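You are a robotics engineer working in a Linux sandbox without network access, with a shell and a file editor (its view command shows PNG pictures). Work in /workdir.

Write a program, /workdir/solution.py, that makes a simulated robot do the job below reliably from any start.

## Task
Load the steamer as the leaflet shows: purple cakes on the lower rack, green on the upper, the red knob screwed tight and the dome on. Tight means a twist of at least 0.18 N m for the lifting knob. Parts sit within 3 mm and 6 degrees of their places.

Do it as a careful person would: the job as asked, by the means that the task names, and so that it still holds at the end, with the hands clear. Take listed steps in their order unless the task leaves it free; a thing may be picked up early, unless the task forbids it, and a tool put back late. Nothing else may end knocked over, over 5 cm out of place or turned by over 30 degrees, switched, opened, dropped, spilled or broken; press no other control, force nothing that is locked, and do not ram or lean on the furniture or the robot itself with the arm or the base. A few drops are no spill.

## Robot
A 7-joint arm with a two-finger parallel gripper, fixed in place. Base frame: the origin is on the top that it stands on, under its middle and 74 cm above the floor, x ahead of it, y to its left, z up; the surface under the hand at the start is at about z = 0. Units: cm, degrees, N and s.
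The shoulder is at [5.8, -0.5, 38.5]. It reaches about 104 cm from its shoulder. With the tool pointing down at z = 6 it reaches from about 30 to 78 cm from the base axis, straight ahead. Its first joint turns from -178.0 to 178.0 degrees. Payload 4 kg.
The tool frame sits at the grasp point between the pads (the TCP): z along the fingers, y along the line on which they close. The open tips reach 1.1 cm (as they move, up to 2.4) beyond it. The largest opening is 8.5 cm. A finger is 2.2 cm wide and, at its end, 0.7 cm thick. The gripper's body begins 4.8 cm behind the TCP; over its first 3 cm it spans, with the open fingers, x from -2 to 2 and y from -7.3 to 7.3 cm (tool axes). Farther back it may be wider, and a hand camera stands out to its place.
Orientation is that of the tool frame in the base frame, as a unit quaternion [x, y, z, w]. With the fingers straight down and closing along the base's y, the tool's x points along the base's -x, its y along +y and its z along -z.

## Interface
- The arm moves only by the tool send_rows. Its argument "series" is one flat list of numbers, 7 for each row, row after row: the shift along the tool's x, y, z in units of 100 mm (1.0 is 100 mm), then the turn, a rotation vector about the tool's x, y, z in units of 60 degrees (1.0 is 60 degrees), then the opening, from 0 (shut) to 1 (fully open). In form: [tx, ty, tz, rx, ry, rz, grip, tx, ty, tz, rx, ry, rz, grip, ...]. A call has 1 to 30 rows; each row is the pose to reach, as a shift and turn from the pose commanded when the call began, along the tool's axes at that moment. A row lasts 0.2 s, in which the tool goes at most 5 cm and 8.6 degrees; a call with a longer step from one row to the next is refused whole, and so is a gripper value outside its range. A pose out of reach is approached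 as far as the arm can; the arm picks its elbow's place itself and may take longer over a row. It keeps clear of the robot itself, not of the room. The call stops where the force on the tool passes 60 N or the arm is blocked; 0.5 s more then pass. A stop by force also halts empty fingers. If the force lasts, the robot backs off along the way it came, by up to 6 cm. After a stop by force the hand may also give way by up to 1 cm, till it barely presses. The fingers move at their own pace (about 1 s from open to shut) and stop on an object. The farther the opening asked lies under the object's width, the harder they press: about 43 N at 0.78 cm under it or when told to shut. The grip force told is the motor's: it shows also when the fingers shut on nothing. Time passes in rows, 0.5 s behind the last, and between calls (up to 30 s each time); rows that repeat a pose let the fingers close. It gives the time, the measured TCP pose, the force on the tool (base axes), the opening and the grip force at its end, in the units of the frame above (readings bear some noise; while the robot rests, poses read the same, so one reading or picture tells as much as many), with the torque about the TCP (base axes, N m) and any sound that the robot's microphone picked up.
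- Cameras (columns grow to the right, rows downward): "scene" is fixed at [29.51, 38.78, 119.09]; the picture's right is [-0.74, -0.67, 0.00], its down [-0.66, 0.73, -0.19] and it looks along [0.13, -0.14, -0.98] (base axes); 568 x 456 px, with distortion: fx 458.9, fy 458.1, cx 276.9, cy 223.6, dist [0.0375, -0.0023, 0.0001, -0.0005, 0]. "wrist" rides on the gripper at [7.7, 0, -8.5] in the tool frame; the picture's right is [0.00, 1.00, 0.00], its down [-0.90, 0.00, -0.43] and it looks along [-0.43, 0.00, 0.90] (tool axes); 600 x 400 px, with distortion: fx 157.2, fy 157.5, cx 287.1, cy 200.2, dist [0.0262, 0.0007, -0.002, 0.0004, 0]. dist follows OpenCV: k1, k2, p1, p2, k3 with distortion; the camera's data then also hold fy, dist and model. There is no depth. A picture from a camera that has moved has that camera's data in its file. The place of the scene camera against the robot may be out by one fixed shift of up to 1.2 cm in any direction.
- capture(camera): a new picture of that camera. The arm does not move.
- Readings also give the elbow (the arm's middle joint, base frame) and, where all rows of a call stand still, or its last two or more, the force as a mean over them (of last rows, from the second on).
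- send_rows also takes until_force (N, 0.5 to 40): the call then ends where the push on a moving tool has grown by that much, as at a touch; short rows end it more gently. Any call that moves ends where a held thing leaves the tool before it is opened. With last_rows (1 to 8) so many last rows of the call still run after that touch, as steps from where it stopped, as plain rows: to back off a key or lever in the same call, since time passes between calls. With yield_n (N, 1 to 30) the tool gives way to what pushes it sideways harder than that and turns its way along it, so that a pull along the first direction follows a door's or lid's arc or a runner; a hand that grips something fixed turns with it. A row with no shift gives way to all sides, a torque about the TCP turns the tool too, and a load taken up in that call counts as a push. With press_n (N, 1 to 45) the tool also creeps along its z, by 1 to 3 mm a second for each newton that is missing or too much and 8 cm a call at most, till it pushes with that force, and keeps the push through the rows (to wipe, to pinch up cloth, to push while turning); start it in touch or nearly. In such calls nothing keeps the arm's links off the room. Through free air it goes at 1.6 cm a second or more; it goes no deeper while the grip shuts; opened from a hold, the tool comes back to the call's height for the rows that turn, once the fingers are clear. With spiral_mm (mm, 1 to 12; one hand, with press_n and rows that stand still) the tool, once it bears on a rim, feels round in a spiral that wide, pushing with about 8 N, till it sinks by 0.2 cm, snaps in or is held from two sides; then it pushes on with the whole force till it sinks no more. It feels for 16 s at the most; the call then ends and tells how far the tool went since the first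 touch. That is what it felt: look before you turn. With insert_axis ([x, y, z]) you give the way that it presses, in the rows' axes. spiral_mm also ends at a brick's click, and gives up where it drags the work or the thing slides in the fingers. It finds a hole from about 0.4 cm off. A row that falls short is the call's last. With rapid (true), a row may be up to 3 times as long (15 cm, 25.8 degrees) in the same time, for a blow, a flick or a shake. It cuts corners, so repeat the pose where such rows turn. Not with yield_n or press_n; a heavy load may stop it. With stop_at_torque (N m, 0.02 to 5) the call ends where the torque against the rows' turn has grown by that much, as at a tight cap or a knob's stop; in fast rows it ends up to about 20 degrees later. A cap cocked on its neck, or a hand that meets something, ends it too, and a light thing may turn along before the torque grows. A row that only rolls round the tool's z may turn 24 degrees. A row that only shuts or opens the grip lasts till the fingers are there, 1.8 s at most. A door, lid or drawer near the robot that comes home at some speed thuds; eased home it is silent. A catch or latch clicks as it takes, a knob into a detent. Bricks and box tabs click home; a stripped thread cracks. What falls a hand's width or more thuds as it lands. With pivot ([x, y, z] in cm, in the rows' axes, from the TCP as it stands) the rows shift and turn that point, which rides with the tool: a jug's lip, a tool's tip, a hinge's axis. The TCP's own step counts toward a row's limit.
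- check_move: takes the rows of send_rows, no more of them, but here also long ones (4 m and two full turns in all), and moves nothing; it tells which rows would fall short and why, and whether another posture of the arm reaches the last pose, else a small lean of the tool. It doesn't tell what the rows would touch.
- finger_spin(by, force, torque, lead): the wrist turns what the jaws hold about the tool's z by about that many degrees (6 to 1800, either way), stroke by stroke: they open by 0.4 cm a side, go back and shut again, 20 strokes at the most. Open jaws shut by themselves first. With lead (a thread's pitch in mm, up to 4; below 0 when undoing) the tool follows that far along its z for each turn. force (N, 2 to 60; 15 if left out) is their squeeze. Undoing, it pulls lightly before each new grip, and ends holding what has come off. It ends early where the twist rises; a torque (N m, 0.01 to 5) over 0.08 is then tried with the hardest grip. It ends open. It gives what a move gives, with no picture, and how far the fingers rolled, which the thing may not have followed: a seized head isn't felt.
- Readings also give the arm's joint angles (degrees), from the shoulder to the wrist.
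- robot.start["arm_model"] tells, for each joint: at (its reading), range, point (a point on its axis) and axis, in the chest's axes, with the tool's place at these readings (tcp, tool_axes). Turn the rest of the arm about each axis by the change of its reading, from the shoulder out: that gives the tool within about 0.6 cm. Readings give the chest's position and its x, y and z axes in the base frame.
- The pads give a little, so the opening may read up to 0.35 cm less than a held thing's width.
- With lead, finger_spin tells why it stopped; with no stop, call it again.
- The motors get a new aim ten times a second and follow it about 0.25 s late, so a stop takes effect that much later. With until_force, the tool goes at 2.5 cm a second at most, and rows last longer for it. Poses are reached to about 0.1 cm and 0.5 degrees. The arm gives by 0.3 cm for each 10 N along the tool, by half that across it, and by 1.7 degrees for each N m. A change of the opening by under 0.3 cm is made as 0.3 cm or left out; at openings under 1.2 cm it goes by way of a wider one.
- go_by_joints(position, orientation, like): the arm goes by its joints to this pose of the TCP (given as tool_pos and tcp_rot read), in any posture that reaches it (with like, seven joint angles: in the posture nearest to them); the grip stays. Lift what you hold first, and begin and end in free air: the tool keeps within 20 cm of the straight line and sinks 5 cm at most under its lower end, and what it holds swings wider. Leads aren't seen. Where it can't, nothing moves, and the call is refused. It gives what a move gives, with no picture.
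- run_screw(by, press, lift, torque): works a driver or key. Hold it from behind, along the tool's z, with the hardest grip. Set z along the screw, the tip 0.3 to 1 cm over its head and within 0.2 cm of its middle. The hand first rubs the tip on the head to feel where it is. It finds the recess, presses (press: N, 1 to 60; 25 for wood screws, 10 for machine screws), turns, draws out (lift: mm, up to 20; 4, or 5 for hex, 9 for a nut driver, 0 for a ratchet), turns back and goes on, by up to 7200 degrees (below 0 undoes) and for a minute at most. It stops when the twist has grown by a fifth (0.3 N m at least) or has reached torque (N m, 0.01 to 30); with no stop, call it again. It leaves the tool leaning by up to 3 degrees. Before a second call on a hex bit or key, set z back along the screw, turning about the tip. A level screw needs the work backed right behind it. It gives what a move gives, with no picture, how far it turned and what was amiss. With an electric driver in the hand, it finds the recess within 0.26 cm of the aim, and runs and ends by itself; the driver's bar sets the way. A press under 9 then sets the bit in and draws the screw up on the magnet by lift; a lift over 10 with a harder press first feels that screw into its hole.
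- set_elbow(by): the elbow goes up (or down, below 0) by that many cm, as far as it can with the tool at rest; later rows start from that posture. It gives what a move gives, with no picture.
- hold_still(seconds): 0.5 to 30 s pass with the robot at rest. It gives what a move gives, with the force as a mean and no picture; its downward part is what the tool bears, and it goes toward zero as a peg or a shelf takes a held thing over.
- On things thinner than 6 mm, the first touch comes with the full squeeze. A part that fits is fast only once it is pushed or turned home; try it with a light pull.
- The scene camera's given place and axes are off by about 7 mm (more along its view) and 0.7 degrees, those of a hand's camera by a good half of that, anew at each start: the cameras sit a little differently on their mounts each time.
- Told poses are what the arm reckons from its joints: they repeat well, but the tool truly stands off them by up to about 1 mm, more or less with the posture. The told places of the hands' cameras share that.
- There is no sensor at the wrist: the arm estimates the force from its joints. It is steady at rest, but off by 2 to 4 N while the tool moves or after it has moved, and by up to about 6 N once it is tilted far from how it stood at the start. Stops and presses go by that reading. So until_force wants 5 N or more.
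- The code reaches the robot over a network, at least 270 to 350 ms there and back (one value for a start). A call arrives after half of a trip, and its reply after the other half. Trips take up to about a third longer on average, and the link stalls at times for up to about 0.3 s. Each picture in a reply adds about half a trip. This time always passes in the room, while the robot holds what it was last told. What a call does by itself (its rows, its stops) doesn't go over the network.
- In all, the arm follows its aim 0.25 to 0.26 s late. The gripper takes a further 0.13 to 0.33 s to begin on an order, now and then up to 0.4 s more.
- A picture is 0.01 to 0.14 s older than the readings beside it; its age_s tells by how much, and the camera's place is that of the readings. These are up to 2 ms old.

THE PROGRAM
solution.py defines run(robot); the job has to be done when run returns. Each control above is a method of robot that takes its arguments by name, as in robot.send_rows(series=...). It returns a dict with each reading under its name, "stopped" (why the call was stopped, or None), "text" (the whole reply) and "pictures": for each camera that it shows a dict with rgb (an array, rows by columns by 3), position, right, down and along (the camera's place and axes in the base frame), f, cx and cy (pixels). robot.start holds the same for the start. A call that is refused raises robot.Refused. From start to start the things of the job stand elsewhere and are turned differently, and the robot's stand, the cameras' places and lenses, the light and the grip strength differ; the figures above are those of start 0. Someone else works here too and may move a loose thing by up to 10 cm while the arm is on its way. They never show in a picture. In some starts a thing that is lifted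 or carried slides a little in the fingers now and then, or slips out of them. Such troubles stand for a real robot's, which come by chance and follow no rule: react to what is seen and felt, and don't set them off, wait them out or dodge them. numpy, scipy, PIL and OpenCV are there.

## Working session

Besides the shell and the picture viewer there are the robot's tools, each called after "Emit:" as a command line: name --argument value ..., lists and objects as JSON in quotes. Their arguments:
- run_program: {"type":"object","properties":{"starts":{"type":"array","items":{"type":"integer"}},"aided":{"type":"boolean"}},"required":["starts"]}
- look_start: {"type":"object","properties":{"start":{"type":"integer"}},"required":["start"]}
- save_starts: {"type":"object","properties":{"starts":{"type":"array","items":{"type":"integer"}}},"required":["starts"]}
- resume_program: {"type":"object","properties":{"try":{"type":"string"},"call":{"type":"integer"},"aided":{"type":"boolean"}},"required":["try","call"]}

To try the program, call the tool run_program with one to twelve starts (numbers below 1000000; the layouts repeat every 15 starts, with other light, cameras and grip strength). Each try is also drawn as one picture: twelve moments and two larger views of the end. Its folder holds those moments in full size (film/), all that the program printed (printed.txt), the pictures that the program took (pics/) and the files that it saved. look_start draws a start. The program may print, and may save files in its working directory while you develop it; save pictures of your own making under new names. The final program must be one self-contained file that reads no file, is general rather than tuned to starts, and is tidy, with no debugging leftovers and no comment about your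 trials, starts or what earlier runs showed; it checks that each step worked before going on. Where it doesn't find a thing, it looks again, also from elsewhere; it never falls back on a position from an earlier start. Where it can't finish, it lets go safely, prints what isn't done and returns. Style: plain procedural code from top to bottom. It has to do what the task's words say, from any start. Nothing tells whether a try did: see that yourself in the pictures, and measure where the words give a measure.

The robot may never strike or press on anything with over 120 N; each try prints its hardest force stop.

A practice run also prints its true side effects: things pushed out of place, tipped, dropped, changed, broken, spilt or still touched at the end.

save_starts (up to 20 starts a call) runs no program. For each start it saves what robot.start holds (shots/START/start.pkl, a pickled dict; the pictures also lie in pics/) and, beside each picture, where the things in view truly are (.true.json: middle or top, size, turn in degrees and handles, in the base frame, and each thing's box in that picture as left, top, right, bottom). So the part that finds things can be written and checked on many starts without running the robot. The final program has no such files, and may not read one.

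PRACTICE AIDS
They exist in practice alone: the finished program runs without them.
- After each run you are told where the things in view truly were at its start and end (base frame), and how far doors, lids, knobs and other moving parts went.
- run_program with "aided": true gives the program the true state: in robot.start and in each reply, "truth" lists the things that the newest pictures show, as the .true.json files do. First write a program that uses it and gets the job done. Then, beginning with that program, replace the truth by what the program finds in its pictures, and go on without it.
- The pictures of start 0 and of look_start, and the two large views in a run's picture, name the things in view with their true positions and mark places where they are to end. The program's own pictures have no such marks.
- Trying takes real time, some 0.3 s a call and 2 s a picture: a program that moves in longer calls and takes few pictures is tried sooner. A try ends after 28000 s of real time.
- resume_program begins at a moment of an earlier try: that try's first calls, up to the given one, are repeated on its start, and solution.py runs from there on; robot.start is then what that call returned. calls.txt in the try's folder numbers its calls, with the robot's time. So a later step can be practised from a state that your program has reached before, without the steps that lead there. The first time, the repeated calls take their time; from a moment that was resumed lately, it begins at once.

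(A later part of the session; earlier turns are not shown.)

View /workdir/runs/028_start38/film.png

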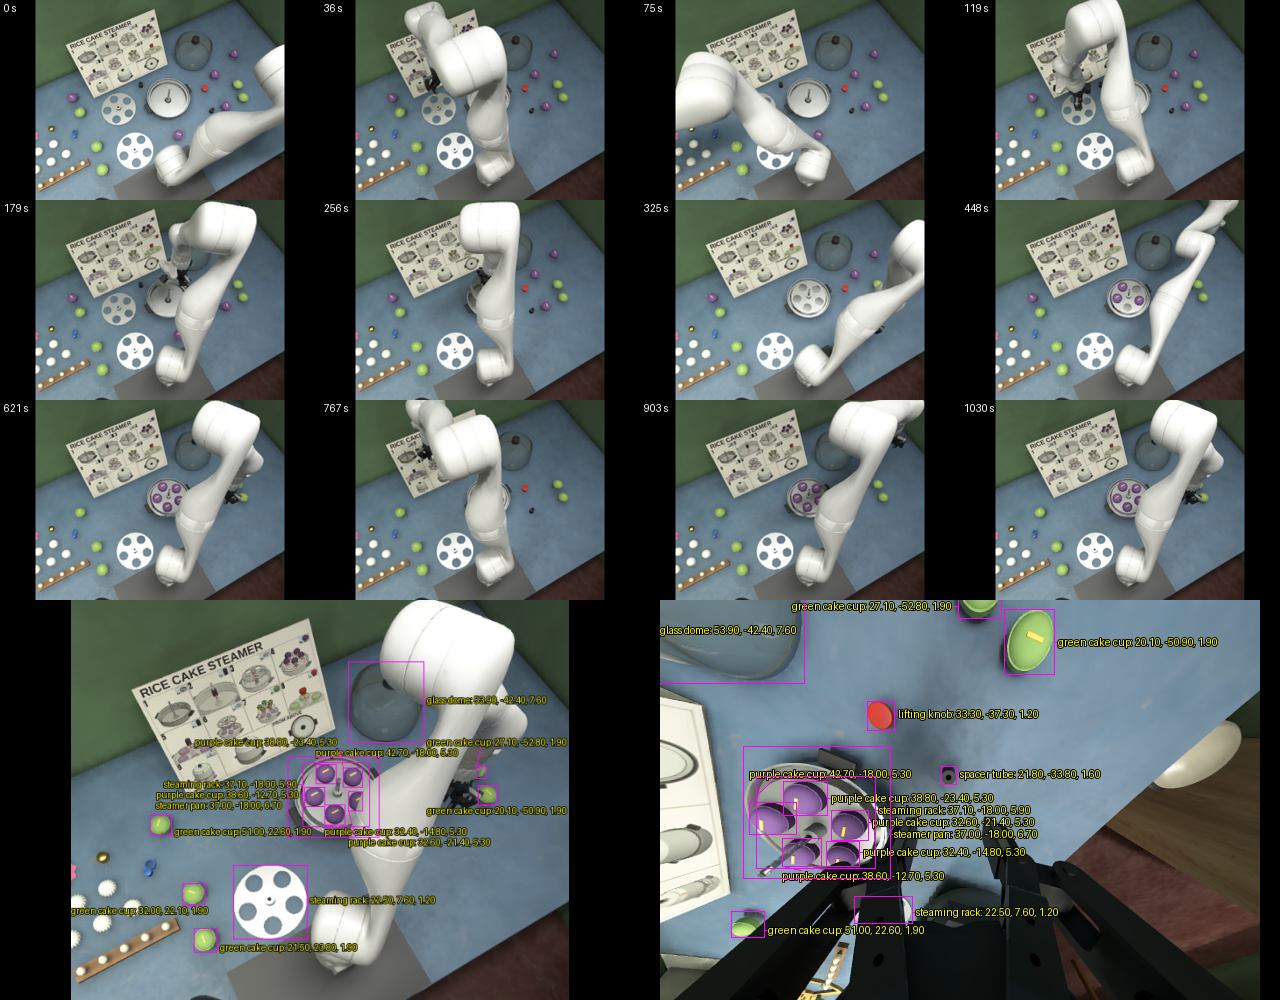

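```bash
cd /workdir/dev; ls; wc -l src/*; cat mk.sh; cat src/f_hand.py
```

```text
a.png
b.png
body1.py
body2.py
c1.py
c2.py
c3.py
cam.py
col.py
ctx.sh
dbg.py
e1.py
e2.py
e3.py
e4.py
e5.py
ed.py
elb.py
elb2.py
elb3.py
exp_knob.py
fit.py
h1.py
h2.py
h3.py
h4.py
hand.py
harness.py
inj.py
k.py
lay.py
layp.png
leaf.py
leafp.png
lib0.py
lib1.py
m0.npy
m_scene_0.png
m_scene_12.png
m_scene_6.png
m_wrist_0.png
m_wrist_12.png
m_wrist_6.png
main.py
mk.sh
mont.py
off.py
p1.py
p2.py
p3.py
p4.py
p5.py
p6.py
p7.py
p8.py
p9.py
plate.py
q1.py
q2.py
q3.py
q4.py
q5.py
q6.py
q7.py
r1.py
slides.py
src
src_before_recover
strip.pkl
sum.py
t0.py
t1.py
t2.py
t3.py
t4.py
t5.py
t6.py
t_fall.py
tr.sh
up.py
  154 src/a_head.py
   97 src/b_pic.py
  192 src/c_find.py
  283 src/d_move.py
  162 src/e_survey.py
  228 src/f_hand.py
   85 src/f_loose.py
  359 src/g_job.py
   66 src/z_run.py
 1626 total
#!/bin/bash
cd /workdir; cat dev/src/*.py > dev/main.py
if [ "$1" = clean ]; then cp dev/main.py solution.py; else cat dev/main.py dev/dbg.py > solution.py; fi
python3 -m pyflakes dev/main.py 2>/dev/null; python3 -m py_compile solution.py; wc -l dev/main.py
python3 - <<'F'
import ast,builtins
t=ast.parse(open('/workdir/solution.py').read());A=list(ast.walk(t))
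fn={n.name for n in A if isinstance(n,(ast.FunctionDef,ast.ClassDef))}
defs=fn|{n.id for n in A if isinstance(n,ast.Name) and isinstance(n.ctx,ast.Store)}|{a.arg for a in A if isinstance(a,ast.arg)}|set(dir(builtins))|{(a.asname or a.name) for n in A if isinstance(n,(ast.Import,ast.ImportFrom)) for a in n.names}|{h.name for h in A if isinstance(h,ast.ExceptHandler)}
used={n.id for n in A if isinstance(n,ast.Name) and isinstance(n.ctx,ast.Load)}
print('undefined',used-defs,'unused',fn-used-{'run','__init__','__getattr__'})
F
# ---------------------------------------------------------------- picking up and setting down

FACES = np.arange(-160, 161, 10)
LEANS = (-30, 65)  # how far the hand can lean when it is down at the table


def upright_lean(axis):
    """The lean at which an axis, given in the tool frame, points up."""
    return np.degrees(np.arctan2(axis[0], -axis[2]))


def holding(place, face):
    """The stance with this face that has the held thing at a place, and as upright as the hand can make it."""
    lean = np.clip(upright_lean(W.held.grip_axes[:, 2]), *LEANS)
    return np.r_[place - attitude(face, lean) @ W.held.grip_place, face, lean]


def held_yaw():
    """The held thing's yaw against the hand's face."""
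    return bearing(attitude(0, holding(UP, 0)[4]) @ W.held.grip_axes[:, 0])


def carried():
    """The held thing, with its pose brought up to date."""
    place, axes = tool_pose()
    W.held.place, W.held.axes = place + axes @ W.held.grip_place, axes @ W.held.grip_axes
    return W.held


def attach(thing, place, axes):
    """Take a thing to be in the fingers, with this pose."""
    tool_place, tool_axes = tool_pose()
    thing.grip_place, thing.grip_axes = (place - tool_place) @ tool_axes, tool_axes.T @ axes
    radius = radius_of(thing.kind)
    disc = np.vstack([circle(r, 0, int(4 * r) + 6) for r in np.arange(radius, 0, -1.5)])
    thing.load = np.c_[thing.grip_place + disc @ thing.grip_axes.T, np.zeros(len(disc))]
    W.held = thing


def grasp_stance(thing, face, lean):
    """The stance that grips a thing, with the fingertips off what it rests on."""
    height, beyond, width = GRIPS[thing.kind][:3]
    axes, middle = attitude(face, lean), thing.place + height * thing.axes[:, 2]
    tips_below = (beyond - fingertip(width)) * axes[2, 2] + 1.1 * abs(axes[2, 0])
    middle[2] = max(middle[2], body_points(thing)[:, 2].min() + tips_below + 0.35)
    return np.r_[middle - beyond * axes[:, 2], face, lean]


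def choose_grasp(thing, suits=lambda yaw: False):
    """The grasp across a thing's axis that has room and leans least; if there is a choice, one that suits the placing."""
    opening, options = GRIPS[thing.kind][3], []
    for lean in (0, 10, -10, 20, -20, -30, 30, 40, 45, 50, 55, 60, 65):
        for turn in FACES if lean < 40 else np.arange(-160, 161, 2.5):
            hand = grasp_stance(thing, heading(thing.place) + turn, lean)
            column = [raised(hand, rise) for rise in (0, 1.5, 3, 5)]
            axis = thing.axes[:, 2] @ attitude(*hand[3:])
            if abs(axis[1]) < 0.1 and abs(to_polar(hand)[3]) < 165 and all(reachable(step) for step in column):
                room = clearance(column, opening, thing).min()
                joints, _, elbow = arm_posture(hand)
                tilt_left = abs(upright_lean(axis) - np.clip(upright_lean(axis), *LEANS))
                awkward = (abs(turn) / 300 + abs(lean) / 50 + tilt_left / 10 + ramp(abs(joints[5]), 20, 0)
                           + 0.3 * (not reachable(hand, 0.6)) + 0.5 * ramp(elbow_room(elbow), 10, 0))
                if room > -0.2:
                    options.append((3 * min(room, 1.0) + (lean == 0 and suits(yaw_of(thing) - hand[3])) - awkward, hand))
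        if max([merit for merit, _ in options], default=0) > 2:
            break
    for _, hand in sorted(options, key=lambda option: -option[0])[:25]:
        if way_to(raised(hand, 5), thing):
            return hand
    raise Trouble(f"there is no room to grip the {thing.kind}")


def fit_cake(view, cake, spread, face=0.0):
    """Fit a cake, and its strip, whatever way that points."""
    rough = fit([view], cake, np.r_[spread[:5], 0], (6, 4, 3), face)
    rough.axes = rough.axes @ turned(wrap(strip_direction(view, rough) - yaw_of(rough), 180))
    found = fit([view], copy_of(cake, axes=cake.axes @ turned(yaw_of(rough) - yaw_of(cake))), spread, (6, 4, 3, 2, 2), face)
    found.axes = found.axes @ turned(wrap(strip_direction(view, found) - yaw_of(found), 180) / 2)
    return found


def measure(thing, view):
    """Measure a loose thing in a close view; tells whether it is there."""
    views = without([view], [body_points(other) for other in W.things if other.kind in ("pan", "dome") and other is not thing])
    if not relocate(thing, views):
        return False
    guesses = [copy_of(thing, place=thing.place + ahead * toward(view.hand[3])) for ahead in (0, -0.6, 0.6, -1.2, 1.2)]
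    if thing.kind == "rack":
        found = fit_any_yaw([view], thing, (1, 1, 0, 0, 0, 10), 72)
    elif "cake" in thing.kind:
        found = best_of(fit_cake(view, guess, (1, 1, 0, 0, 0, 5)) for guess in guesses[:3])
    else:
        found = best_of(fit([view], guess, (1, 1, 0, 0, 0, 0), (6, 4, 3, 2, 2)) for guess in guesses)
    dbg("measure", thing.kind, thing.place, found.place, found.quality)
    thing.fitted = found.quality > 0.5
    if thing.fitted:
        thing.place, thing.axes = found.place, found.axes
    return True


def grip(thing, hand):
    """Go down on a thing from just above, and close the fingers on it."""
    opening, thing.width, thing.seat = W.opening, GRIPS[thing.kind][2], None
    shift(raised(hand, 3))
    if shift(hand, 0.5, guard=10):
        raise Trouble(f"the fingers met something beside the {thing.kind}")
    set_fingers(GRIPS[thing.kind][4])
    if abs(W.reading["finger_gap"] - thing.width) > 0.3:
        set_fingers(opening)
        raise Trouble(f"the fingers did not get hold of the {thing.kind}")
    across = tool_pose()[1][:, 1]
    attach(thing, thing.place - across * ((thing.place - tool_pose()[0]) @ across), thing.axes)


def pick(thing, suits):
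    """Look at a thing from close by, grip it and lift it."""
    set_fingers(GRIPS[thing.kind][3])
    for _ in range(5):
        hand = choose_grasp(thing, suits)
        travel(raised(hand, 5), thing)
        expected = thing.place
        if not measure(thing, look()):
            raise Trouble(f"the {thing.kind} is not where it was")
        if thing.fitted and apart(expected, thing.place) < 1.2:
            break
    else:
        W.fallen = thing
        raise Trouble(f"the {thing.kind} does not stand as it should")
    hand = choose_grasp(thing, suits) if hand[4] == 0 else grasp_stance(thing, *hand[3:])
    travel(raised(hand, 5), thing)
    grip(thing, hand)
    shift(raised(hand_now(), 5), 1.0)


def check_grip():
    """Measure how the held thing lies in the fingers now; tells whether that is clear."""
    thing, view, face = carried(), look(), hand_now()[3]
    slid = [copy_of(thing, place=thing.place - by * UP) for by in (0, 0.4, -0.4, 0.8, -0.8)]
    if "cake" in thing.kind:
        found = best_of(fit_cake(view, guess, (0.2, 0.05, 0.2, 0, 2, 5), face) for guess in slid)
    elif thing.kind == "rack":
        found = best_of(fit([view], copy_of(guess, axes=turned(turn) @ thing.axes), (0.3, 0.1, 0.3, 1, 5, 5), (6, 4, 3, 2, 2), face)
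                        for guess in slid for turn in (0, -8, 8, -16, 16))
    elif thing.kind == "dome":
        found = best_of(fit([view], copy_of(guess, place=guess.place + ahead * toward(face)), (0.3, 0.1, 0.3, 0.5, 3, 0), (6, 4, 3, 2, 2), face)
                        for guess in slid for ahead in (0, -0.4, 0.4))
    else:
        found = best_of(fit([view], guess, (0.1, 0.1, 0.2, 0, 0, 0), (4, 3, 2, 2), face) for guess in slid)
    dbg("grip", thing.kind, thing.grip_place, (found.place - thing.place) @ tool_pose()[1], tilt_of(found), wrap(yaw_of(found) - yaw_of(thing)), found.quality)
    if found.quality < 0.5:
        return False
    if radius_of(thing.kind) < 3:  # a small thing's distance shows poorly, and it is likeliest to have slid along the fingers
        sight = thing.place + 2 * UP - view.origin
        prior, noise = np.diag([0.07, 0.07, 0.3]) ** 2, 0.04 ** 2 * np.eye(3) + 0.25 ** 2 * np.outer(sight, sight) / (sight @ sight)
        found.place = thing.place + prior @ np.linalg.solve(prior + noise, found.place - thing.place)
    attach(thing, found.place, found.axes)
    return True


def trust_grip():
    if not check_grip():
        raise Trouble(f"the {W.held.kind} has slid in the fingers")


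def lower_to(z, step):
    """Lower the held thing straight down till its underside is at a height; tells whether it touched first.

    The force reading jumps as the arm starts, so a touch counts only when a second push gets no farther.
    """
    goal, stopped_at = raised(hand_now(), z - carried().place[2]), np.inf
    while shift(stance(hand_now(), *goal[2:]), step, guard=6):
        if hand_now()[2] > stopped_at - 0.15 or hand_now()[2] < goal[2] + 0.2:
            return True
        stopped_at = hand_now()[2]
    return False


def let_go(opening):
    thing, W.held = carried(), None
    set_fingers(opening)
    return thing


def droop():
    """How far the held thing reaches below the middle of its underside, when it is as upright as the hand can make it."""
    axes = attitude(*holding(UP, 0)[3:]) @ W.held.grip_axes
    return -body_points(copy_of(W.held, place=0 * UP, axes=axes))[:, 2].min()


def set_down():
    """Stand the held thing on a free spot where the hand can take it from straight above."""
    thing = carried()
    grid = level_grid(SHOULDER + [20, 0, 0], 50, 2.0)
    span = np.linalg.norm(grid - at(SHOULDER, 0), axis=-1)
    spots = grid[on_table(grid, radius_of(thing.kind) + 4) & (span > 32) & (span < 66)]
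    room = room_around(np.c_[spots, np.full(len(spots), radius_of(thing.kind))])
    merit = 8 * np.minimum(room, 5) - np.linalg.norm(spots - thing.place, axis=1)
    for index in np.argsort(-merit)[:60]:
        for turn in sorted(FACES[::3], key=lambda turn: abs(turn - to_polar(hand_now())[3])):
            hand = holding(at(spots[index], droop()), heading(spots[index]) + turn)
            column = [raised(hand, rise) for rise in (0, 2, 5)]
            if (room[index] > 1 and all(reachable(step, 1) and abs(arm_posture(step)[0][5]) > 15 for step in column)
                    and elbow_room(arm_posture(hand)[2]) > 14
                    and clearance(column, GRIPS[thing.kind][3]).min() > 0.8 and way_to(column[-1])):
                travel(column[-1])
                check_grip()
                shift(holding(at(spots[index], droop() + 1.2), hand[3]), 1.0, guard=10)
                lower_to(droop() - 0.1, 0.15)
                let_go(GRIPS[thing.kind][3])
                stand_on_table(thing)
                shift(raised(hand_now(), 5), 1.0)
                return
    raise Trouble(f"there is no free spot for the {thing.kind}")


def take(kind, suits=lambda yaw: True):
    """Get a thing of a kind into an upright grip; suits tells which yaws against the hand's face will do."""
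    if not loose(kind):
        raise Trouble(f"no {kind} is to be seen")
    thing = min(loose(kind), key=lambda thing: apart(thing.place, W.stack[0].place))
    for _ in range(3):
        pick(thing, suits)
        if abs(hand_now()[4]) < 3 and suits(held_yaw()):
            return thing
        set_down()
    raise Trouble(f"no grip on the {kind} suits its place")
```

```bash
cd /workdir/dev; cat src/a_head.py src/b_pic.py
```

```text
"""Load the rice cake steamer as its leaflet shows.

The order is: spacer, lower rack, five purple cakes, spacer, upper rack, five green cakes,
red knob, dome. All is found with the cameras. Units are cm, degrees and N, in the base frame.
The hand's attitude is given by its face (the compass direction of the tool's x, where the
camera sits) and its lean (how far the fingers tip from straight down toward that side).
"""
import cv2
import numpy as np
from scipy.spatial.transform import Rotation

# The robot
SHOULDER = np.array([6.0, 0.0, 38.5])
UPPER_ARM, FOREARM, HAND = 42.08, 31.43, 30.95
WIDEST = 8.5
UP = np.array([0.0, 0.0, 1.0])
STAND = np.array([(0, 0, 11, 7), (6, 0, 5, 45), (-5, 18, 4, 150)], float)  # foot, first link and mast
PLATE = np.array([(1, 0, 0, 12), (-1, 0, 0, 9), (0, 1, 0, 22.5), (0, -1, 0, 12), (0, 0, 1, 10), (0, 0, -1, -7)], float)


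class Trouble(Exception):
    """A step cannot be done."""


class Record:
    """A bag of named values."""

    def __init__(self, **values):
        vars(self).update(values)


def copy_of(record, **changes):
    return Record(**{**vars(record), **changes})


# What the program knows so far; run() fills it in.
W = Record()


# ---------------------------------------------------------------- geometry

def wrap(angle, period=360.0):
    return (angle + period / 2) % period - period / 2


def toward(angle):
    """Level unit vector(s) in a compass direction."""
    a = np.radians(angle)
    return np.stack([np.cos(a), np.sin(a), 0 * a], -1)


def bearing(vector):
    return np.degrees(np.arctan2(vector[1], vector[0]))


def at(place, z):
    return np.array([place[0], place[1], z], float)


def apart(a, b):
    """Level distance."""
    return np.hypot(a[0] - b[0], a[1] - b[1])


def circle(radius, z, count):
    return radius * toward(np.arange(count) * 360.0 / count) + z * UP


def attitude(face, lean=0.0):
    return Rotation.from_euler("ZY", [face, -lean], degrees=True).as_matrix() * [1, -1, -1]


def ramp(value, zero, one):
    return np.clip((value - zero) / (one - zero), 0, 1)


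def fingertip(gap):
    """How far the tips reach beyond the TCP at this opening."""
    return 2.47 - 0.0235 * (gap - 0.9) ** 2


# How each kind shows from above: colour, height, radius of its core, radii of a ring round it
# that should not have that colour, and how much that ring counts.
SPOTS = {"pan": [("grey", 4.45, 10.0, 10.8, 12.3, 1.0), ("bright", 4.45, 10.0, 10.8, 12.3, 1.0)],
         "dome": [("black", 14.5, 1.4, 3.2, 4.4, 1.0), ("grey", 7.0, 9.0, 12.0, 14.0, 0.5)],
         "rack": [("grey", 0.2, 8.2, 8.8, 9.9, 1.0)],
         "spacer": [("black", 1.7, 0.8, 2.2, 3.1, 2.0)],
         "knob": [("red", 2.0, 1.2, 2.4, 3.3, 2.0)],
         "purple cake": [("purple", 2.6, 1.9, 3.0, 3.8, 1.5)],
         "green cake": [("green", 2.6, 1.9, 3.0, 3.8, 1.5)]}

# The kinds as convex solids of revolution, each given by rings (radius, height).
CUP = [[(1.7, 0), (1.95, 1.3)], [(2.28, 1.3), (2.36, 2.5), (1.9, 3.15), (1.45, 3.52), (0.75, 3.75), (0, 3.8)]]
SOLIDS = {"pan": [[(9.3, 0), (10.3, 4.45)], [(0.4, 4.45), (0.4, 13.4)]],
          "dome": [[(9.35, 0), (9.35, 8.75), (8.55, 9.7), (7.67, 10.7), (6.1, 11.5), (4, 12.1)],
                   [(2.0, 12.3), (2.0, 12.6)], [(1.75, 13.7), (1.75, 14.95)]],
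          "rack": [[(8.37, 0), (8.37, 0.2)], [(1.1, 0.2), (1.1, 2.3)]],
          "spacer": [[(1.1, 0), (1.1, 2.9), (0.94, 3.1)]],
          "knob": [[(1.1, 0), (1.29, 0.5), (1.57, 2.2), (1.44, 2.4)]],
          "purple cake": CUP, "green cake": CUP}
LEAFLET = np.array([(-1, 0, 0, 0), (1, 0, 0, 19.3), (0, 0, 1, 26.5), (-0.866, 0, 0.5, 0.3)])  # its profile, as planes
ROD, NECK = 13.4, 12.4  # the heights of the rod's top and of the lower end of its thread
SUNK = 1.3  # how far a cake's cup hangs below its rack
HOLES = 5.6 * toward(90 + 72 * np.array([0, 2, 4, 1, 3]))  # in an order that keeps a rack in balance

# How each kind is gripped: height of the grasp point, how far that lies beyond the TCP,
# the width there, and the openings before and in the grip.
GRIPS = {"dome": (14.5, 0.7, 3.5, 5.8, 2.8), "rack": (1.7, 1.4, 2.25, 4.2, 1.6), "spacer": (2.3, 1.3, 2.1, 4.0, 1.6),
         "knob": (1.95, 1.2, 3.15, 5.0, 2.7), "purple cake": (2.05, 1.4, 4.65, 6.0, 4.2), "green cake": (2.05, 1.4, 4.65, 6.0, 4.2)}

# The kit in the order of the search: kind, number, and the least score that counts as found.
KIT = [("pan", 1, 0.52), ("dome", 1, 0.5), ("rack", 2, 0.45), ("purple cake", 5, 0.5), ("green cake", 5, 0.5),
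       ("knob", 1, 0.55), ("spacer", 2, 0.45)]


def turned(angle):
    return Rotation.from_euler("z", angle, degrees=True).as_matrix()


def new_thing(kind, place, yaw=0.0):
    """A thing's place is the middle of its underside."""
    return Record(kind=kind, place=np.array(place, float), axes=turned(yaw), fitted=False, cakes=0, seat=None)


def yaw_of(thing):
    return bearing(thing.axes[:, 0])


def tilt_of(thing):
    return np.degrees(np.arccos(min(thing.axes[2, 2], 1.0)))


def stand_on_table(thing):
    thing.place, thing.axes = at(thing.place, 0), turned(yaw_of(thing))


def radius_of(kind):
    return max(r for solid in SOLIDS[kind] for r, _ in solid)


def body_points(thing):
    return thing.place + np.vstack([circle(r, z, 24) for solid in SOLIDS[thing.kind] for r, z in solid]) @ thing.axes.T


def posts_of(thing):
    """Upright cylinders (x, y, radius, top) that enclose a thing."""
    posts = [(*thing.place[:2], r, thing.place[2] + z) for solid in SOLIDS[thing.kind] for r, z in solid[1:]]
    if thing.kind == "pan":
        rim = [(x, y, 0.7, 4.45) for x, y, _ in thing.place + circle(9.7, 0, 72)]
        handles = [(*(thing.place + thing.axes @ (x, y, 0))[:2], 1.9, 3.7) for x in (-10.8, 10.8) for y in (-1, 1)]
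        return [(*thing.place[:2], 9.5, 0.7)] + posts[1:] + rim + handles
    return posts


# ---------------------------------------------------------------- pictures

def log_colour(rgb):
    """Red against green, blue against green, and brightness, all as logarithms."""
    red, green, blue = cv2.split(np.log(cv2.GaussianBlur(rgb.astype(np.float32), (0, 0), 0.9) + 8))
    return red - green, blue - green, (red + green + blue) / 3


def table_tint(rgb):
    """The colour of the blue table top in this camera."""
    a, b, light = log_colour(rgb)
    lit = light > np.log(45)
    bluest = lit & (b - a > np.percentile((b - a)[lit], 80))
    return np.median(a[bluest]), np.median(b[bluest])


def make_view(picture, tint):
    """A picture with its camera and, for each colour, a map of how well the pixels match it."""
    a, b, light = log_colour(picture["rgb"])
    a, b = a - tint[0], b - tint[1]
    off = np.hypot(a, b)
    table = ramp(off, 0.13, 0.07)
    grey = (1 - table) * ramp(np.hypot(a - 0.16, b + 0.16), 0.3, 0.2)
    lit, weight = (cv2.resize(cv2.GaussianBlur(cv2.resize(image, (75, 50), interpolation=cv2.INTER_AREA), (0, 0), 2.5), a.shape[::-1])
                   for image in ((table + 0.003) * light, table + 0.003))
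    shade = lit / weight - light  # how much darker than the table near by
    axes = np.c_[picture["right"], picture["down"], picture["along"]]
    return Record(
        origin=np.array(picture["position"], float), axes=Rotation.from_matrix(axes).as_matrix(),
        focal=np.array([picture["f"], picture["fy"]]), middle=np.array([picture["cx"], picture["cy"]]),
        dist=picture["dist"], clear=np.ones_like(a), on_hand=False,
        smooth=np.sqrt(cv2.GaussianBlur(picture["rgb"].astype(np.float32), (0, 0), 0.6) + 4),
        colours={
            "table": table,
            "grey": grey,
            "bright": grey * ramp(shade, 0.0, -0.3),
            "floor": ramp(a, 0.28, 0.38) * ramp(b, 0.0, -0.06),
            "green": ramp(-b - abs(a), 0.28, 0.45),
            "purple": ramp(a, 0.2, 0.33) * ramp(b, -0.02, 0.1),
            "red": ramp(a, 0.4, 0.55) * ramp(b, 0.1, 0.0) * ramp(b, -0.7, -0.5),
            "black": ramp(shade, 0.15, 0.55) * ramp(off, 0.45, 0.35) * (1 - 0.6 * table)})


def camera(view, mount=None):
    """Place and axes of a view's camera, with the hand camera's mounting error taken out."""
    if not view.on_hand:
        return view.origin, view.axes
    mount = W.mount if mount is None else mount
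    return view.origin + view.axes @ mount[:3], view.axes @ Rotation.from_rotvec(mount[3:], degrees=True).as_matrix()


def project(view, points, mount=None):
    """Pixels of points; those behind or far beside the camera fall outside the picture."""
    origin, axes = camera(view, mount)
    local = (points - origin) @ axes
    x, y = (np.clip(local[..., i] / np.maximum(local[..., 2], 1e-3), -3, 3) for i in (0, 1))
    k1, k2, p1, p2 = view.dist[:4]
    r2 = x * x + y * y
    k = 1 + k1 * np.minimum(r2, 6) + k2 * np.minimum(r2, 6) ** 2
    bent = np.stack([x * k + 2 * p1 * x * y + p2 * (r2 + 2 * x * x), y * k + p1 * (r2 + 2 * y * y) + 2 * p2 * x * y], -1)
    return bent * view.focal + view.middle


def sample(image, pixels):
    """Values of an image at a 2-D array of pixels; zero outside."""
    return cv2.remap(image, pixels.astype(np.float32), None, cv2.INTER_LINEAR)


def level_grid(middle, half, step):
    """Points of a square on the table; rows run along y and columns along x."""
    line = np.arange(-half, half + step / 2, step)
    x, y = np.meshgrid(middle[0] + line, middle[1] + line)
    return np.stack([x, y, 0 * x], -1)


def colour_share(views, colour, grid):
    """For each grid point, the share of the views that see this colour there, and how many see it."""
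    total, count = 0, 0
    for view in views:
        pixels = project(view, grid)
        seen = sample(view.clear, pixels)
        total, count = total + seen * sample(view.colours[colour], pixels), count + seen
    return total / np.maximum(count, 1e-3), count


def find_table(views):
    """Corners of the convex outline round the robot and the table top, as far as that has been seen."""
    grid = level_grid((50, 0), 100, 1.0)
    share, _ = colour_share(views, "table", grid)
    mask = cv2.morphologyEx((share > 0.45).astype(np.uint8), cv2.MORPH_OPEN, np.ones((4, 4), np.uint8))
    _, labels, stats, _ = cv2.connectedComponentsWithStats(mask)
    areas = stats[1:, cv2.CC_STAT_AREA]
    top = np.isin(labels, 1 + np.flatnonzero(areas > 0.2 * areas.max()))
    outline = cv2.convexHull(np.vstack([grid[top], SHOULDER + circle(17, 0, 12)])[:, :2].astype(np.float32))
    return cv2.approxPolyDP(outline, 1.0, True)[:, 0].astype(float)
```

```bash
cd /workdir/dev; cat src/c_find.py src/e_survey.py
```

```text
# ---------------------------------------------------------------- finding things

def ring_filter(inner, outer, step):
    line = np.arange(-int(outer / step), int(outer / step) + 1) * step
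    radius = np.hypot(*np.meshgrid(line, line))
    ring = ((radius >= inner) & (radius <= outer)).astype(np.float32)
    return ring / ring.sum()


def spot_score(views, grid, colour, z, core, inner, outer, strict):
    points, step = grid + z * UP, grid[0, 1, 0] - grid[0, 0, 0]
    total, weights = 0, 0
    for view in views:
        pixels = project(view, points)
        seen = sample(view.clear, pixels)
        match = seen * sample(view.colours[colour], pixels)
        (hit, inside), (spill, around) = ([cv2.filter2D(image, -1, ring_filter(*radii, step)) for image in (match, seen)]
                                          for radii in ((0, core), (inner, outer)))
        sight = camera(view)[0] - points
        weight = ramp(inside, 0.4, 0.9) * ramp(around, 0.1, 0.4) * (sight[..., 2] / np.linalg.norm(sight, axis=-1)) ** 4
        total = total + weight * (hit / (inside + 1e-3) - strict * spill / (around + 1e-3))
        weights = weights + weight
    return total / (weights + 0.04)


def evidence(views, kind, grid):
    """For each grid point, how much the views look as if a thing of this kind stood there (up to 1)."""
    return np.mean([spot_score(views, grid, *spot) for spot in SPOTS[kind]], 0)


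def peaks(score, grid, count, spacing):
    """The best few places of a score map, with their scores."""
    score, found = score.copy(), []
    for _ in range(count):
        best = np.unravel_index(score.argmax(), score.shape)
        away = np.linalg.norm(grid - grid[best], axis=-1)
        weight = np.maximum(score - 0.8 * score[best], 0) * (away < spacing / 2) + 1e-9 * (away == 0)
        found.append(((grid * weight[..., None]).sum((0, 1)) / weight.sum(), float(score[best])))
        score[away < spacing] = -1
    return found


def on_table(grid, margin):
    mask = np.zeros(grid.shape[:2], np.uint8)
    step = grid[0, 1, 0] - grid[0, 0, 0]
    cv2.fillConvexPoly(mask, np.round((W.table - grid[0, 0, :2]) / step).astype(np.int32), 1)
    return (cv2.distanceTransform(mask, cv2.DIST_L2, 3) * step > margin) & (block_distance(grid + 8 * UP, PLATE) > -1)


def hide(view, points, margin):
    """Mark the outline of some points as hidden in a view."""
    origin, axes = camera(view)
    points = ((points[:, None] + points) / 2).reshape(-1, 3) if len(points) < 12 else points
    points = points[(points - origin) @ axes[:, 2] > 0.3]
    if len(points) < 3:
        return
    outline = cv2.convexHull(np.round(project(view, points)).astype(np.int32))
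    cv2.fillConvexPoly(view.clear, outline, 0)
    if margin:
        cv2.polylines(view.clear, [outline], True, 0, 2 * margin)


def without(views, bodies):
    """Copies of views in which some bodies, each given by points, are marked as hiding what is behind."""
    copies = [copy_of(view, clear=view.clear.copy()) for view in views]
    for view in copies:
        for points in bodies:
            hide(view, points, 2)
    return copies


# ---------------------------------------------------------------- measuring by edges

def solids_of(kind):
    return [np.vstack([circle(r, z, 48) for r, z in solid]) for solid in SOLIDS[kind]]


def shape(thing):
    """The convex parts whose outlines show, lowest first, each with 1 (a body), -1 (a hole) or 0 (a bright line)."""
    if thing.kind == "leaflet":
        return [(np.array([(x, y, z) for x, z in ((0, 0.4), (14.9, 26.2)) for y in (-21, 21)]), 1)]
    if thing.kind == "pan":
        handle = np.array([(x, y, z) for x in (9, 12.2) for y in (-2.25, 2.25) for z in (3.1, 3.6)])
        return [(handle, 1), (handle * [-1, 1, 1], 1), (circle(10.3, 4.45, 90), 1)]
    if thing.kind == "rack":
        cakes = [hole - SUNK * UP + solids_of("green cake")[1] for hole in HOLES[:thing.cakes]]
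        return ([(circle(8.37, 0.15, 90), 1)] + [(hole + circle(2.05, 0.15, 36), -1) for hole in HOLES[thing.cakes:]]
                + [(points, 1) for points in solids_of("rack")[1:] + cakes])
    parts = [(points, 1) for points in solids_of(thing.kind)]
    if thing.kind == "dome":
        parts.insert(1, (circle(9.37, 0.75, 90), 0))
    if "cake" in thing.kind:
        parts.append((np.array([(x, y, z) for x in (-0.9, 0.9) for y in (-0.17, 0.17) for z in (3.77, 3.85)]), 1))
    return parts


def outline(view, parts, place, axes, mount):
    """Rows of (point in the thing's frame, pixel, normal in the picture, is it a line) along the visible outline."""
    rows = np.zeros((0, 8))
    for points, sign in parts if (view.origin - place) @ axes[:, 2] > 0 else parts[::-1]:
        pixels = project(view, place + points @ axes.T, mount)
        corners = cv2.convexHull(pixels.astype(np.float32), returnPoints=False)[:, 0]
        ring = np.c_[points, pixels][np.r_[corners, corners[0]]]
        sides = np.diff(ring, axis=0)
        lengths = np.hypot(sides[:, 3], sides[:, 4]) + 1e-9
        normals = np.c_[sides[:, 4], -sides[:, 3]] / lengths[:, None]
        rows = rows[((rows[:, None, 3:5] - ring[:-1, 3:]) * normals).sum(-1).max(1) > 1]
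        run = np.r_[0, np.cumsum(lengths)]
        steps = np.arange(0.5, run[-1], 1.5)
        k = np.searchsorted(run, steps) - 1
        spots = ring[k, :3] + sides[k, :3] * ((steps - run[k]) / lengths[k])[:, None]
        rows = np.vstack([rows, np.c_[spots, project(view, place + spots @ axes.T, mount), (sign or 1) * normals[k], 0 * k + (sign == 0)]])
    return rows[sample(view.clear, rows[None, :, 3:5])[0] > 0.99] if len(rows) else rows


def snap(view, rows, reach):
    """Move outline pixels to the best edge or line within reach; those without one are dropped."""
    if not len(rows):
        return rows
    steps = np.arange(-reach - 0.5, reach + 0.51, 0.5)

    def across(image, offset):
        return sample(image, rows[:, None, 3:5] + (steps + offset)[:, None] * rows[:, None, 5:7])

    edge = np.linalg.norm(across(view.smooth, 0.5) - across(view.smooth, -0.5), axis=2)
    line = (2 * across(view.smooth, 0) - across(view.smooth, -2) - across(view.smooth, 2)).mean(2)
    onto_table = np.maximum(across(view.colours["table"], 2) - across(view.colours["table"], -1), 0)[:, 1:-1]
    strength = np.where(rows[:, 7:], line, edge)
    before, here, after = strength[:, :-2], strength[:, 1:-1], strength[:, 2:]
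    crest = (here >= before) & (here > after) & (here > 0.35)
    merit = crest * here * (1 + 6 * onto_table) * np.exp(-0.5 * (steps[1:-1] / reach) ** 2)
    best = np.arange(len(rows)), merit.argmax(1)
    offset = steps[1:-1] + 0.25 * (before - after) / np.minimum(before - 2 * here + after, -1e-6)
    return np.c_[rows[:, :3], rows[:, 3:5] + offset[best][:, None] * rows[:, 5:7], rows[:, 5:]][crest[best]]


def fit(views, thing, spread, reaches=(4, 3, 2, 2), face=0.0, mount_spread=(0, 0)):
    """A copy of the thing, moved so that its outline lies on the pictures' edges.

    The spread tells how far it may be off along and about the axes of a level frame turned to the face.
    The copy's quality is the share of its outline that has an edge under it.
    """
    parts, frame = shape(thing), turned(face)
    spread = np.r_[spread, np.repeat(mount_spread, 3), 0.2]  # the last lets bright things look a little larger
    free = np.diag(spread)[spread > 0]

    def state(u):
        x = u @ free
        turn = Rotation.from_rotvec(frame @ x[3:6], degrees=True).as_matrix()
        return thing.place + frame @ x[:3], turn @ thing.axes, W.mount + x[6:12], x[12]

    def misses(u):
        place, axes, mount, swell = state(u)
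        return np.concatenate([((project(view, place + rows[:, :3] @ axes.T, mount) - rows[:, 3:5]) * rows[:, 5:7]).sum(1) + swell
                               for view, rows in zip(views, edges)])

    u = np.zeros(len(free))
    for reach in reaches:
        lines = [outline(view, parts, *state(u)[:3]) for view in views]
        edges = [snap(view, rows, reach) for view, rows in zip(views, lines)]
        for _ in range(3):
            miss = misses(u)
            slopes = np.array([misses(u + 1e-3 * unit) - miss for unit in np.eye(len(u))]) / 1e-3
            weighted = slopes / (1 + (4 * miss / reach) ** 2)
            u = u - np.linalg.solve(weighted @ slopes.T + np.eye(len(u)), weighted @ miss + u)
    place, axes, mount, _ = state(u)
    quality = (abs(misses(u)) < 0.7).sum() / (sum(map(len, lines)) + 5)
    return copy_of(thing, place=place, axes=axes, mount=mount, quality=quality)


def best_of(fits):
    return max(fits, key=lambda found: found.quality)


def fit_any_yaw(views, thing, spread, period, **options):
    """The best of the fits that begin at yaws all round."""
    rough = best_of(fit(views, new_thing(thing.kind, thing.place, yaw), spread, (5, 3)) for yaw in np.arange(0, period, 9))
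    return fit(views, rough, spread, **options)


def strip_direction(view, cake):
    """The direction of the yellow strip on a cake."""
    grid = level_grid((0, 0), 1, 0.05)
    grid = grid[np.linalg.norm(grid, axis=-1) < 0.95]
    colours = sample(view.smooth, project(view, cake.place + (grid + 3.8 * UP) @ cake.axes.T)[None])[0]
    yellow = colours @ ([1, 0, -1] if "purple" in cake.kind else [1, -0.6, -0.4])
    yellow -= np.median(yellow)
    weight = ramp(yellow / (yellow.max() + 1e-3), 0.35, 0.7) + 1e-9
    along = np.linalg.eigh(np.cov(grid[:, :2].T, aweights=weight))[1][:, 1]
    return bearing(cake.axes[:, :2] @ along)


# ---------------------------------------------------------------- the survey

def find_walls(views):
    """Take walls to stand all along the table's outline, except where the floor shows beyond it."""
    W.table, W.walls = find_table(views), []
    corners = np.c_[W.table, np.zeros(len(W.table))]
    for a, b in zip(corners, np.roll(corners, -1, 0)):
        inward = toward(bearing(b - a) + 90)
        inward *= np.sign(inward @ (corners.mean(0) - a))
        beyond = np.array([np.linspace(a, b, 20) - out * inward for out in (4, 8)])
        if colour_share(views, "floor", beyond)[0].mean() < 0.15:
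            W.walls.append(plane(inward, a)[None])


def survey(turn=0):
    """Pictures of the whole table from above, taken only where the hand is known to have room."""
    views = []
    angles = np.arange(-120, 91, 30) + turn
    posts = [(33, angle, -10) for angle in angles[::-1]] + [(58, angle, 20) for angle in angles]
    for _ in range(2):
        for radius, angle, lean in list(posts):
            for nearer in (0, 6, 12):
                goal = stance(SHOULDER + (radius - nearer) * toward(angle), 31, angle, lean)
                over_table = cv2.pointPolygonTest(W.table.astype(np.float32), tuple(goal[:2]), True) > -4
                if over_table and reachable(goal, 1) and clearance([goal], WIDEST)[0] > 2 and way_to(goal):
                    travel(goal)
                    views.append(look())
                    posts.remove((radius, angle, lean))
                    find_walls(W.views + views)
                    break
    return views


def find_leaflets(views):
    """The leaflets on their stands. A leaflet's place is the middle of its foot, and it leans back along its x."""
    grid = level_grid((45, 0), 90, 1.0)
    paper = colour_share(views, "grey", grid)[0] - colour_share(views, "table", grid)[0]
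    x, y = np.meshgrid(*[np.arange(-28, 29)] * 2)
    best, yaws = np.full(paper.shape, -1.0), np.zeros(paper.shape)
    for yaw in range(0, 360, 3):
        back, side = x * toward(yaw)[0] + y * toward(yaw)[1], abs(y * toward(yaw)[0] - x * toward(yaw)[1])
        areas = [(1, (back > 0) & (back < 3) & (side < 20.5)), (1, (back > 0) & (back < 12) & (side < 19)),
                 (-1, (back < 0) & (back > -2) & (side < 20.5)), (-1, (abs(back - 1) < 2) & (abs(side - 23) < 1.5))]
        score = cv2.filter2D(paper, -1, np.mean([sign * area / area.sum() for sign, area in areas], 0))
        best, yaws = np.maximum(best, score), np.where(score > best, yaw, yaws)
    leaflets = []
    for place, score in peaks(best, grid, 3, 35):
        if score > 0.56:
            yaw = yaws.flat[np.linalg.norm(grid - place, axis=-1).argmin()]
            guesses = [new_thing("leaflet", place + side * toward(yaw + 90), yaw) for side in (-5, -2.5, 0, 2.5, 5)]
            leaflets.append(best_of(fit(views, guess, (2, 2, 0, 0, 0, 3), (10, 8, 6, 4, 3, 2), mount_spread=(0.2, 0.2))
                                    for guess in guesses))
    return leaflets


def find_clutter(views):
    """Posts for all that stands on the table and is not known; each is as high as the views leave possible."""
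    grid = level_grid((45, 0), 75, 1.5)
    solid, tops = on_table(grid, 2.5), np.zeros(grid.shape[:2])
    for z in np.arange(0.5, 14, 1.5):
        share, count = colour_share(views, "table", grid + z * UP)
        solid &= (count > 0.9) & (share < 0.12) & (colour_share(views, "floor", grid + z * UP)[0] < (0.5 if z > 4 else 2))
        tops[solid] = z + 1.5
    W.clutter = np.c_[grid[..., :2].reshape(-1, 2), np.full(tops.size, 1.2), tops.ravel()][tops.ravel() > 0]


def take_stock(views):
    """Find the leaflets and the parts that are not in the steamer yet; gives the kinds that are missing."""
    W.leaflets = leaflets = find_leaflets(views)
    corners = np.array([(x, y, z) for x, z in ((-1, 0), (-1, 1), (14.5, 27.5), (19, 0)) for y in (-22, 22)])
    W.things, missing = list(W.stack), []
    views = without(views, [leaflet.place + corners @ leaflet.axes.T for leaflet in leaflets] + [body_points(thing) for thing in W.stack])
    grid = level_grid((45, 0), 75, 0.5)
    for kind, number, least in KIT:
        free = on_table(grid, 2)
        for thing in W.things:
            free &= np.linalg.norm(grid - at(thing.place, 0), axis=-1) > radius_of(thing.kind) + (2.1 if thing.kind == "pan" else 0.6)
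        remote = 0.002 * np.linalg.norm(grid - W.things[0].place, axis=-1) if W.things else 0 * free
        doubts = sum(np.linalg.norm(grid - thing.place, axis=-1) < 3 for thing in W.doubted if thing.kind == kind)
        scores = evidence(views, kind, grid) * free * (1 - remote) * 0.75 ** doubts
        number -= sum(thing.kind == kind for thing in W.stack)
        for place, score in peaks(scores, grid, number, 1.8 * radius_of(kind)):
            if score < 0.9 * least:
                missing.append(kind)
                continue
            W.things.append(new_thing(kind, place))
            if kind in ("pan", "dome"):
                views = without(views, [body_points(W.things[-1])])
    if "pan" not in missing and not W.stack and leaflets:
        pan = W.things[0]
        pan.axes = min(leaflets, key=lambda leaflet: apart(leaflet.place, pan.place)).axes @ turned(-90)
    find_clutter(without(views, [thing.place + (body_points(thing) - thing.place) * 1.25 for thing in W.things]))
    return missing


def search_table():
    """Survey the table, and again from other places while parts are missing."""
    views = []
    for turn in (0, 15):
        views += survey(turn)
        if not take_stock(views):
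            break
    return views


def viewpoint(target, face, back, z, choices=(0,)):
    """A free stance, about this far behind a target and near this face, from which the camera sees it."""
    for turn in choices:
        for rise, nearer in ((0, 0), (4, 0), (0, 5), (4, 5), (4, -4), (4, 10), (9, 0)):
            hand = stance(target - back * toward(face + turn) - nearer * toward(heading(target)), z + rise, face + turn)
            if (abs(to_polar(hand)[3]) < 160 and reachable(hand, 0.5)
                    and clearance([hand], W.opening, None, W.held and W.held.load)[0] > 1.0 and way_to(hand)):
                return hand
    return None


def views_round(thing, posts):
    """Views of a thing from several sides; posts are (face against the thing's heading, distance behind it, height)."""
    views = []
    for turn, back, z in posts:
        hand = viewpoint(thing.place, heading(thing.place) + turn, back, z, (0, -0.3 * turn))
        if hand is not None:
            travel(hand)
            views.append(past_held(look()))
    return views


def relocate(thing, views):
    """Move a thing to where the views show one of its kind near by; tells whether they do."""
    grid = level_grid(thing.place, 14, 0.25) + thing.place[2] * UP
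    away = np.linalg.norm(grid - thing.place, axis=-1)
    score = evidence(views, thing.kind, grid) * (1 - 0.015 * away)
    for other in W.things:
        if other is not thing and (other not in W.stack or thing not in W.stack):
            score *= np.linalg.norm(grid - at(other.place, thing.place[2]), axis=-1) > radius_of(other.kind)
    place, best = peaks(score, grid, 1, radius_of(thing.kind))[0]
    if best > 0.3:
        thing.place = place
    return best > 0.3


def calibrate():
    """Find how the hand camera sits on its mount, from views of a rack from all round."""
    posts = [(-120, 3, 14), (-80, 3, 7), (-30, 5, 18), (0, 4, 8), (40, 3, 13), (80, 3, 7), (120, 3, 14)]
    for _ in range(2):
        for rack in sorted(loose("rack"), key=lambda rack: abs(apart(rack.place, SHOULDER) - 50)):
            views = views_round(rack, posts)
            if len(views) < 4 or not relocate(rack, views):
                continue
            found = fit_any_yaw(views, rack, (1, 1, 0, 0, 0, 10), 72, reaches=(12, 10, 8, 6, 4, 3, 2, 2), mount_spread=(0.6, 0.6))
            dbg("calibrate", len(views), found.place, found.mount, found.quality)
            if found.quality > 0.7:
                W.mount = found.mount
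                return
            relocate(rack, views[-2:])
    raise Trouble("the hand camera could not be calibrated")


def loose(kind):
    return [thing for thing in W.things if thing.kind == kind and thing not in W.stack]
```

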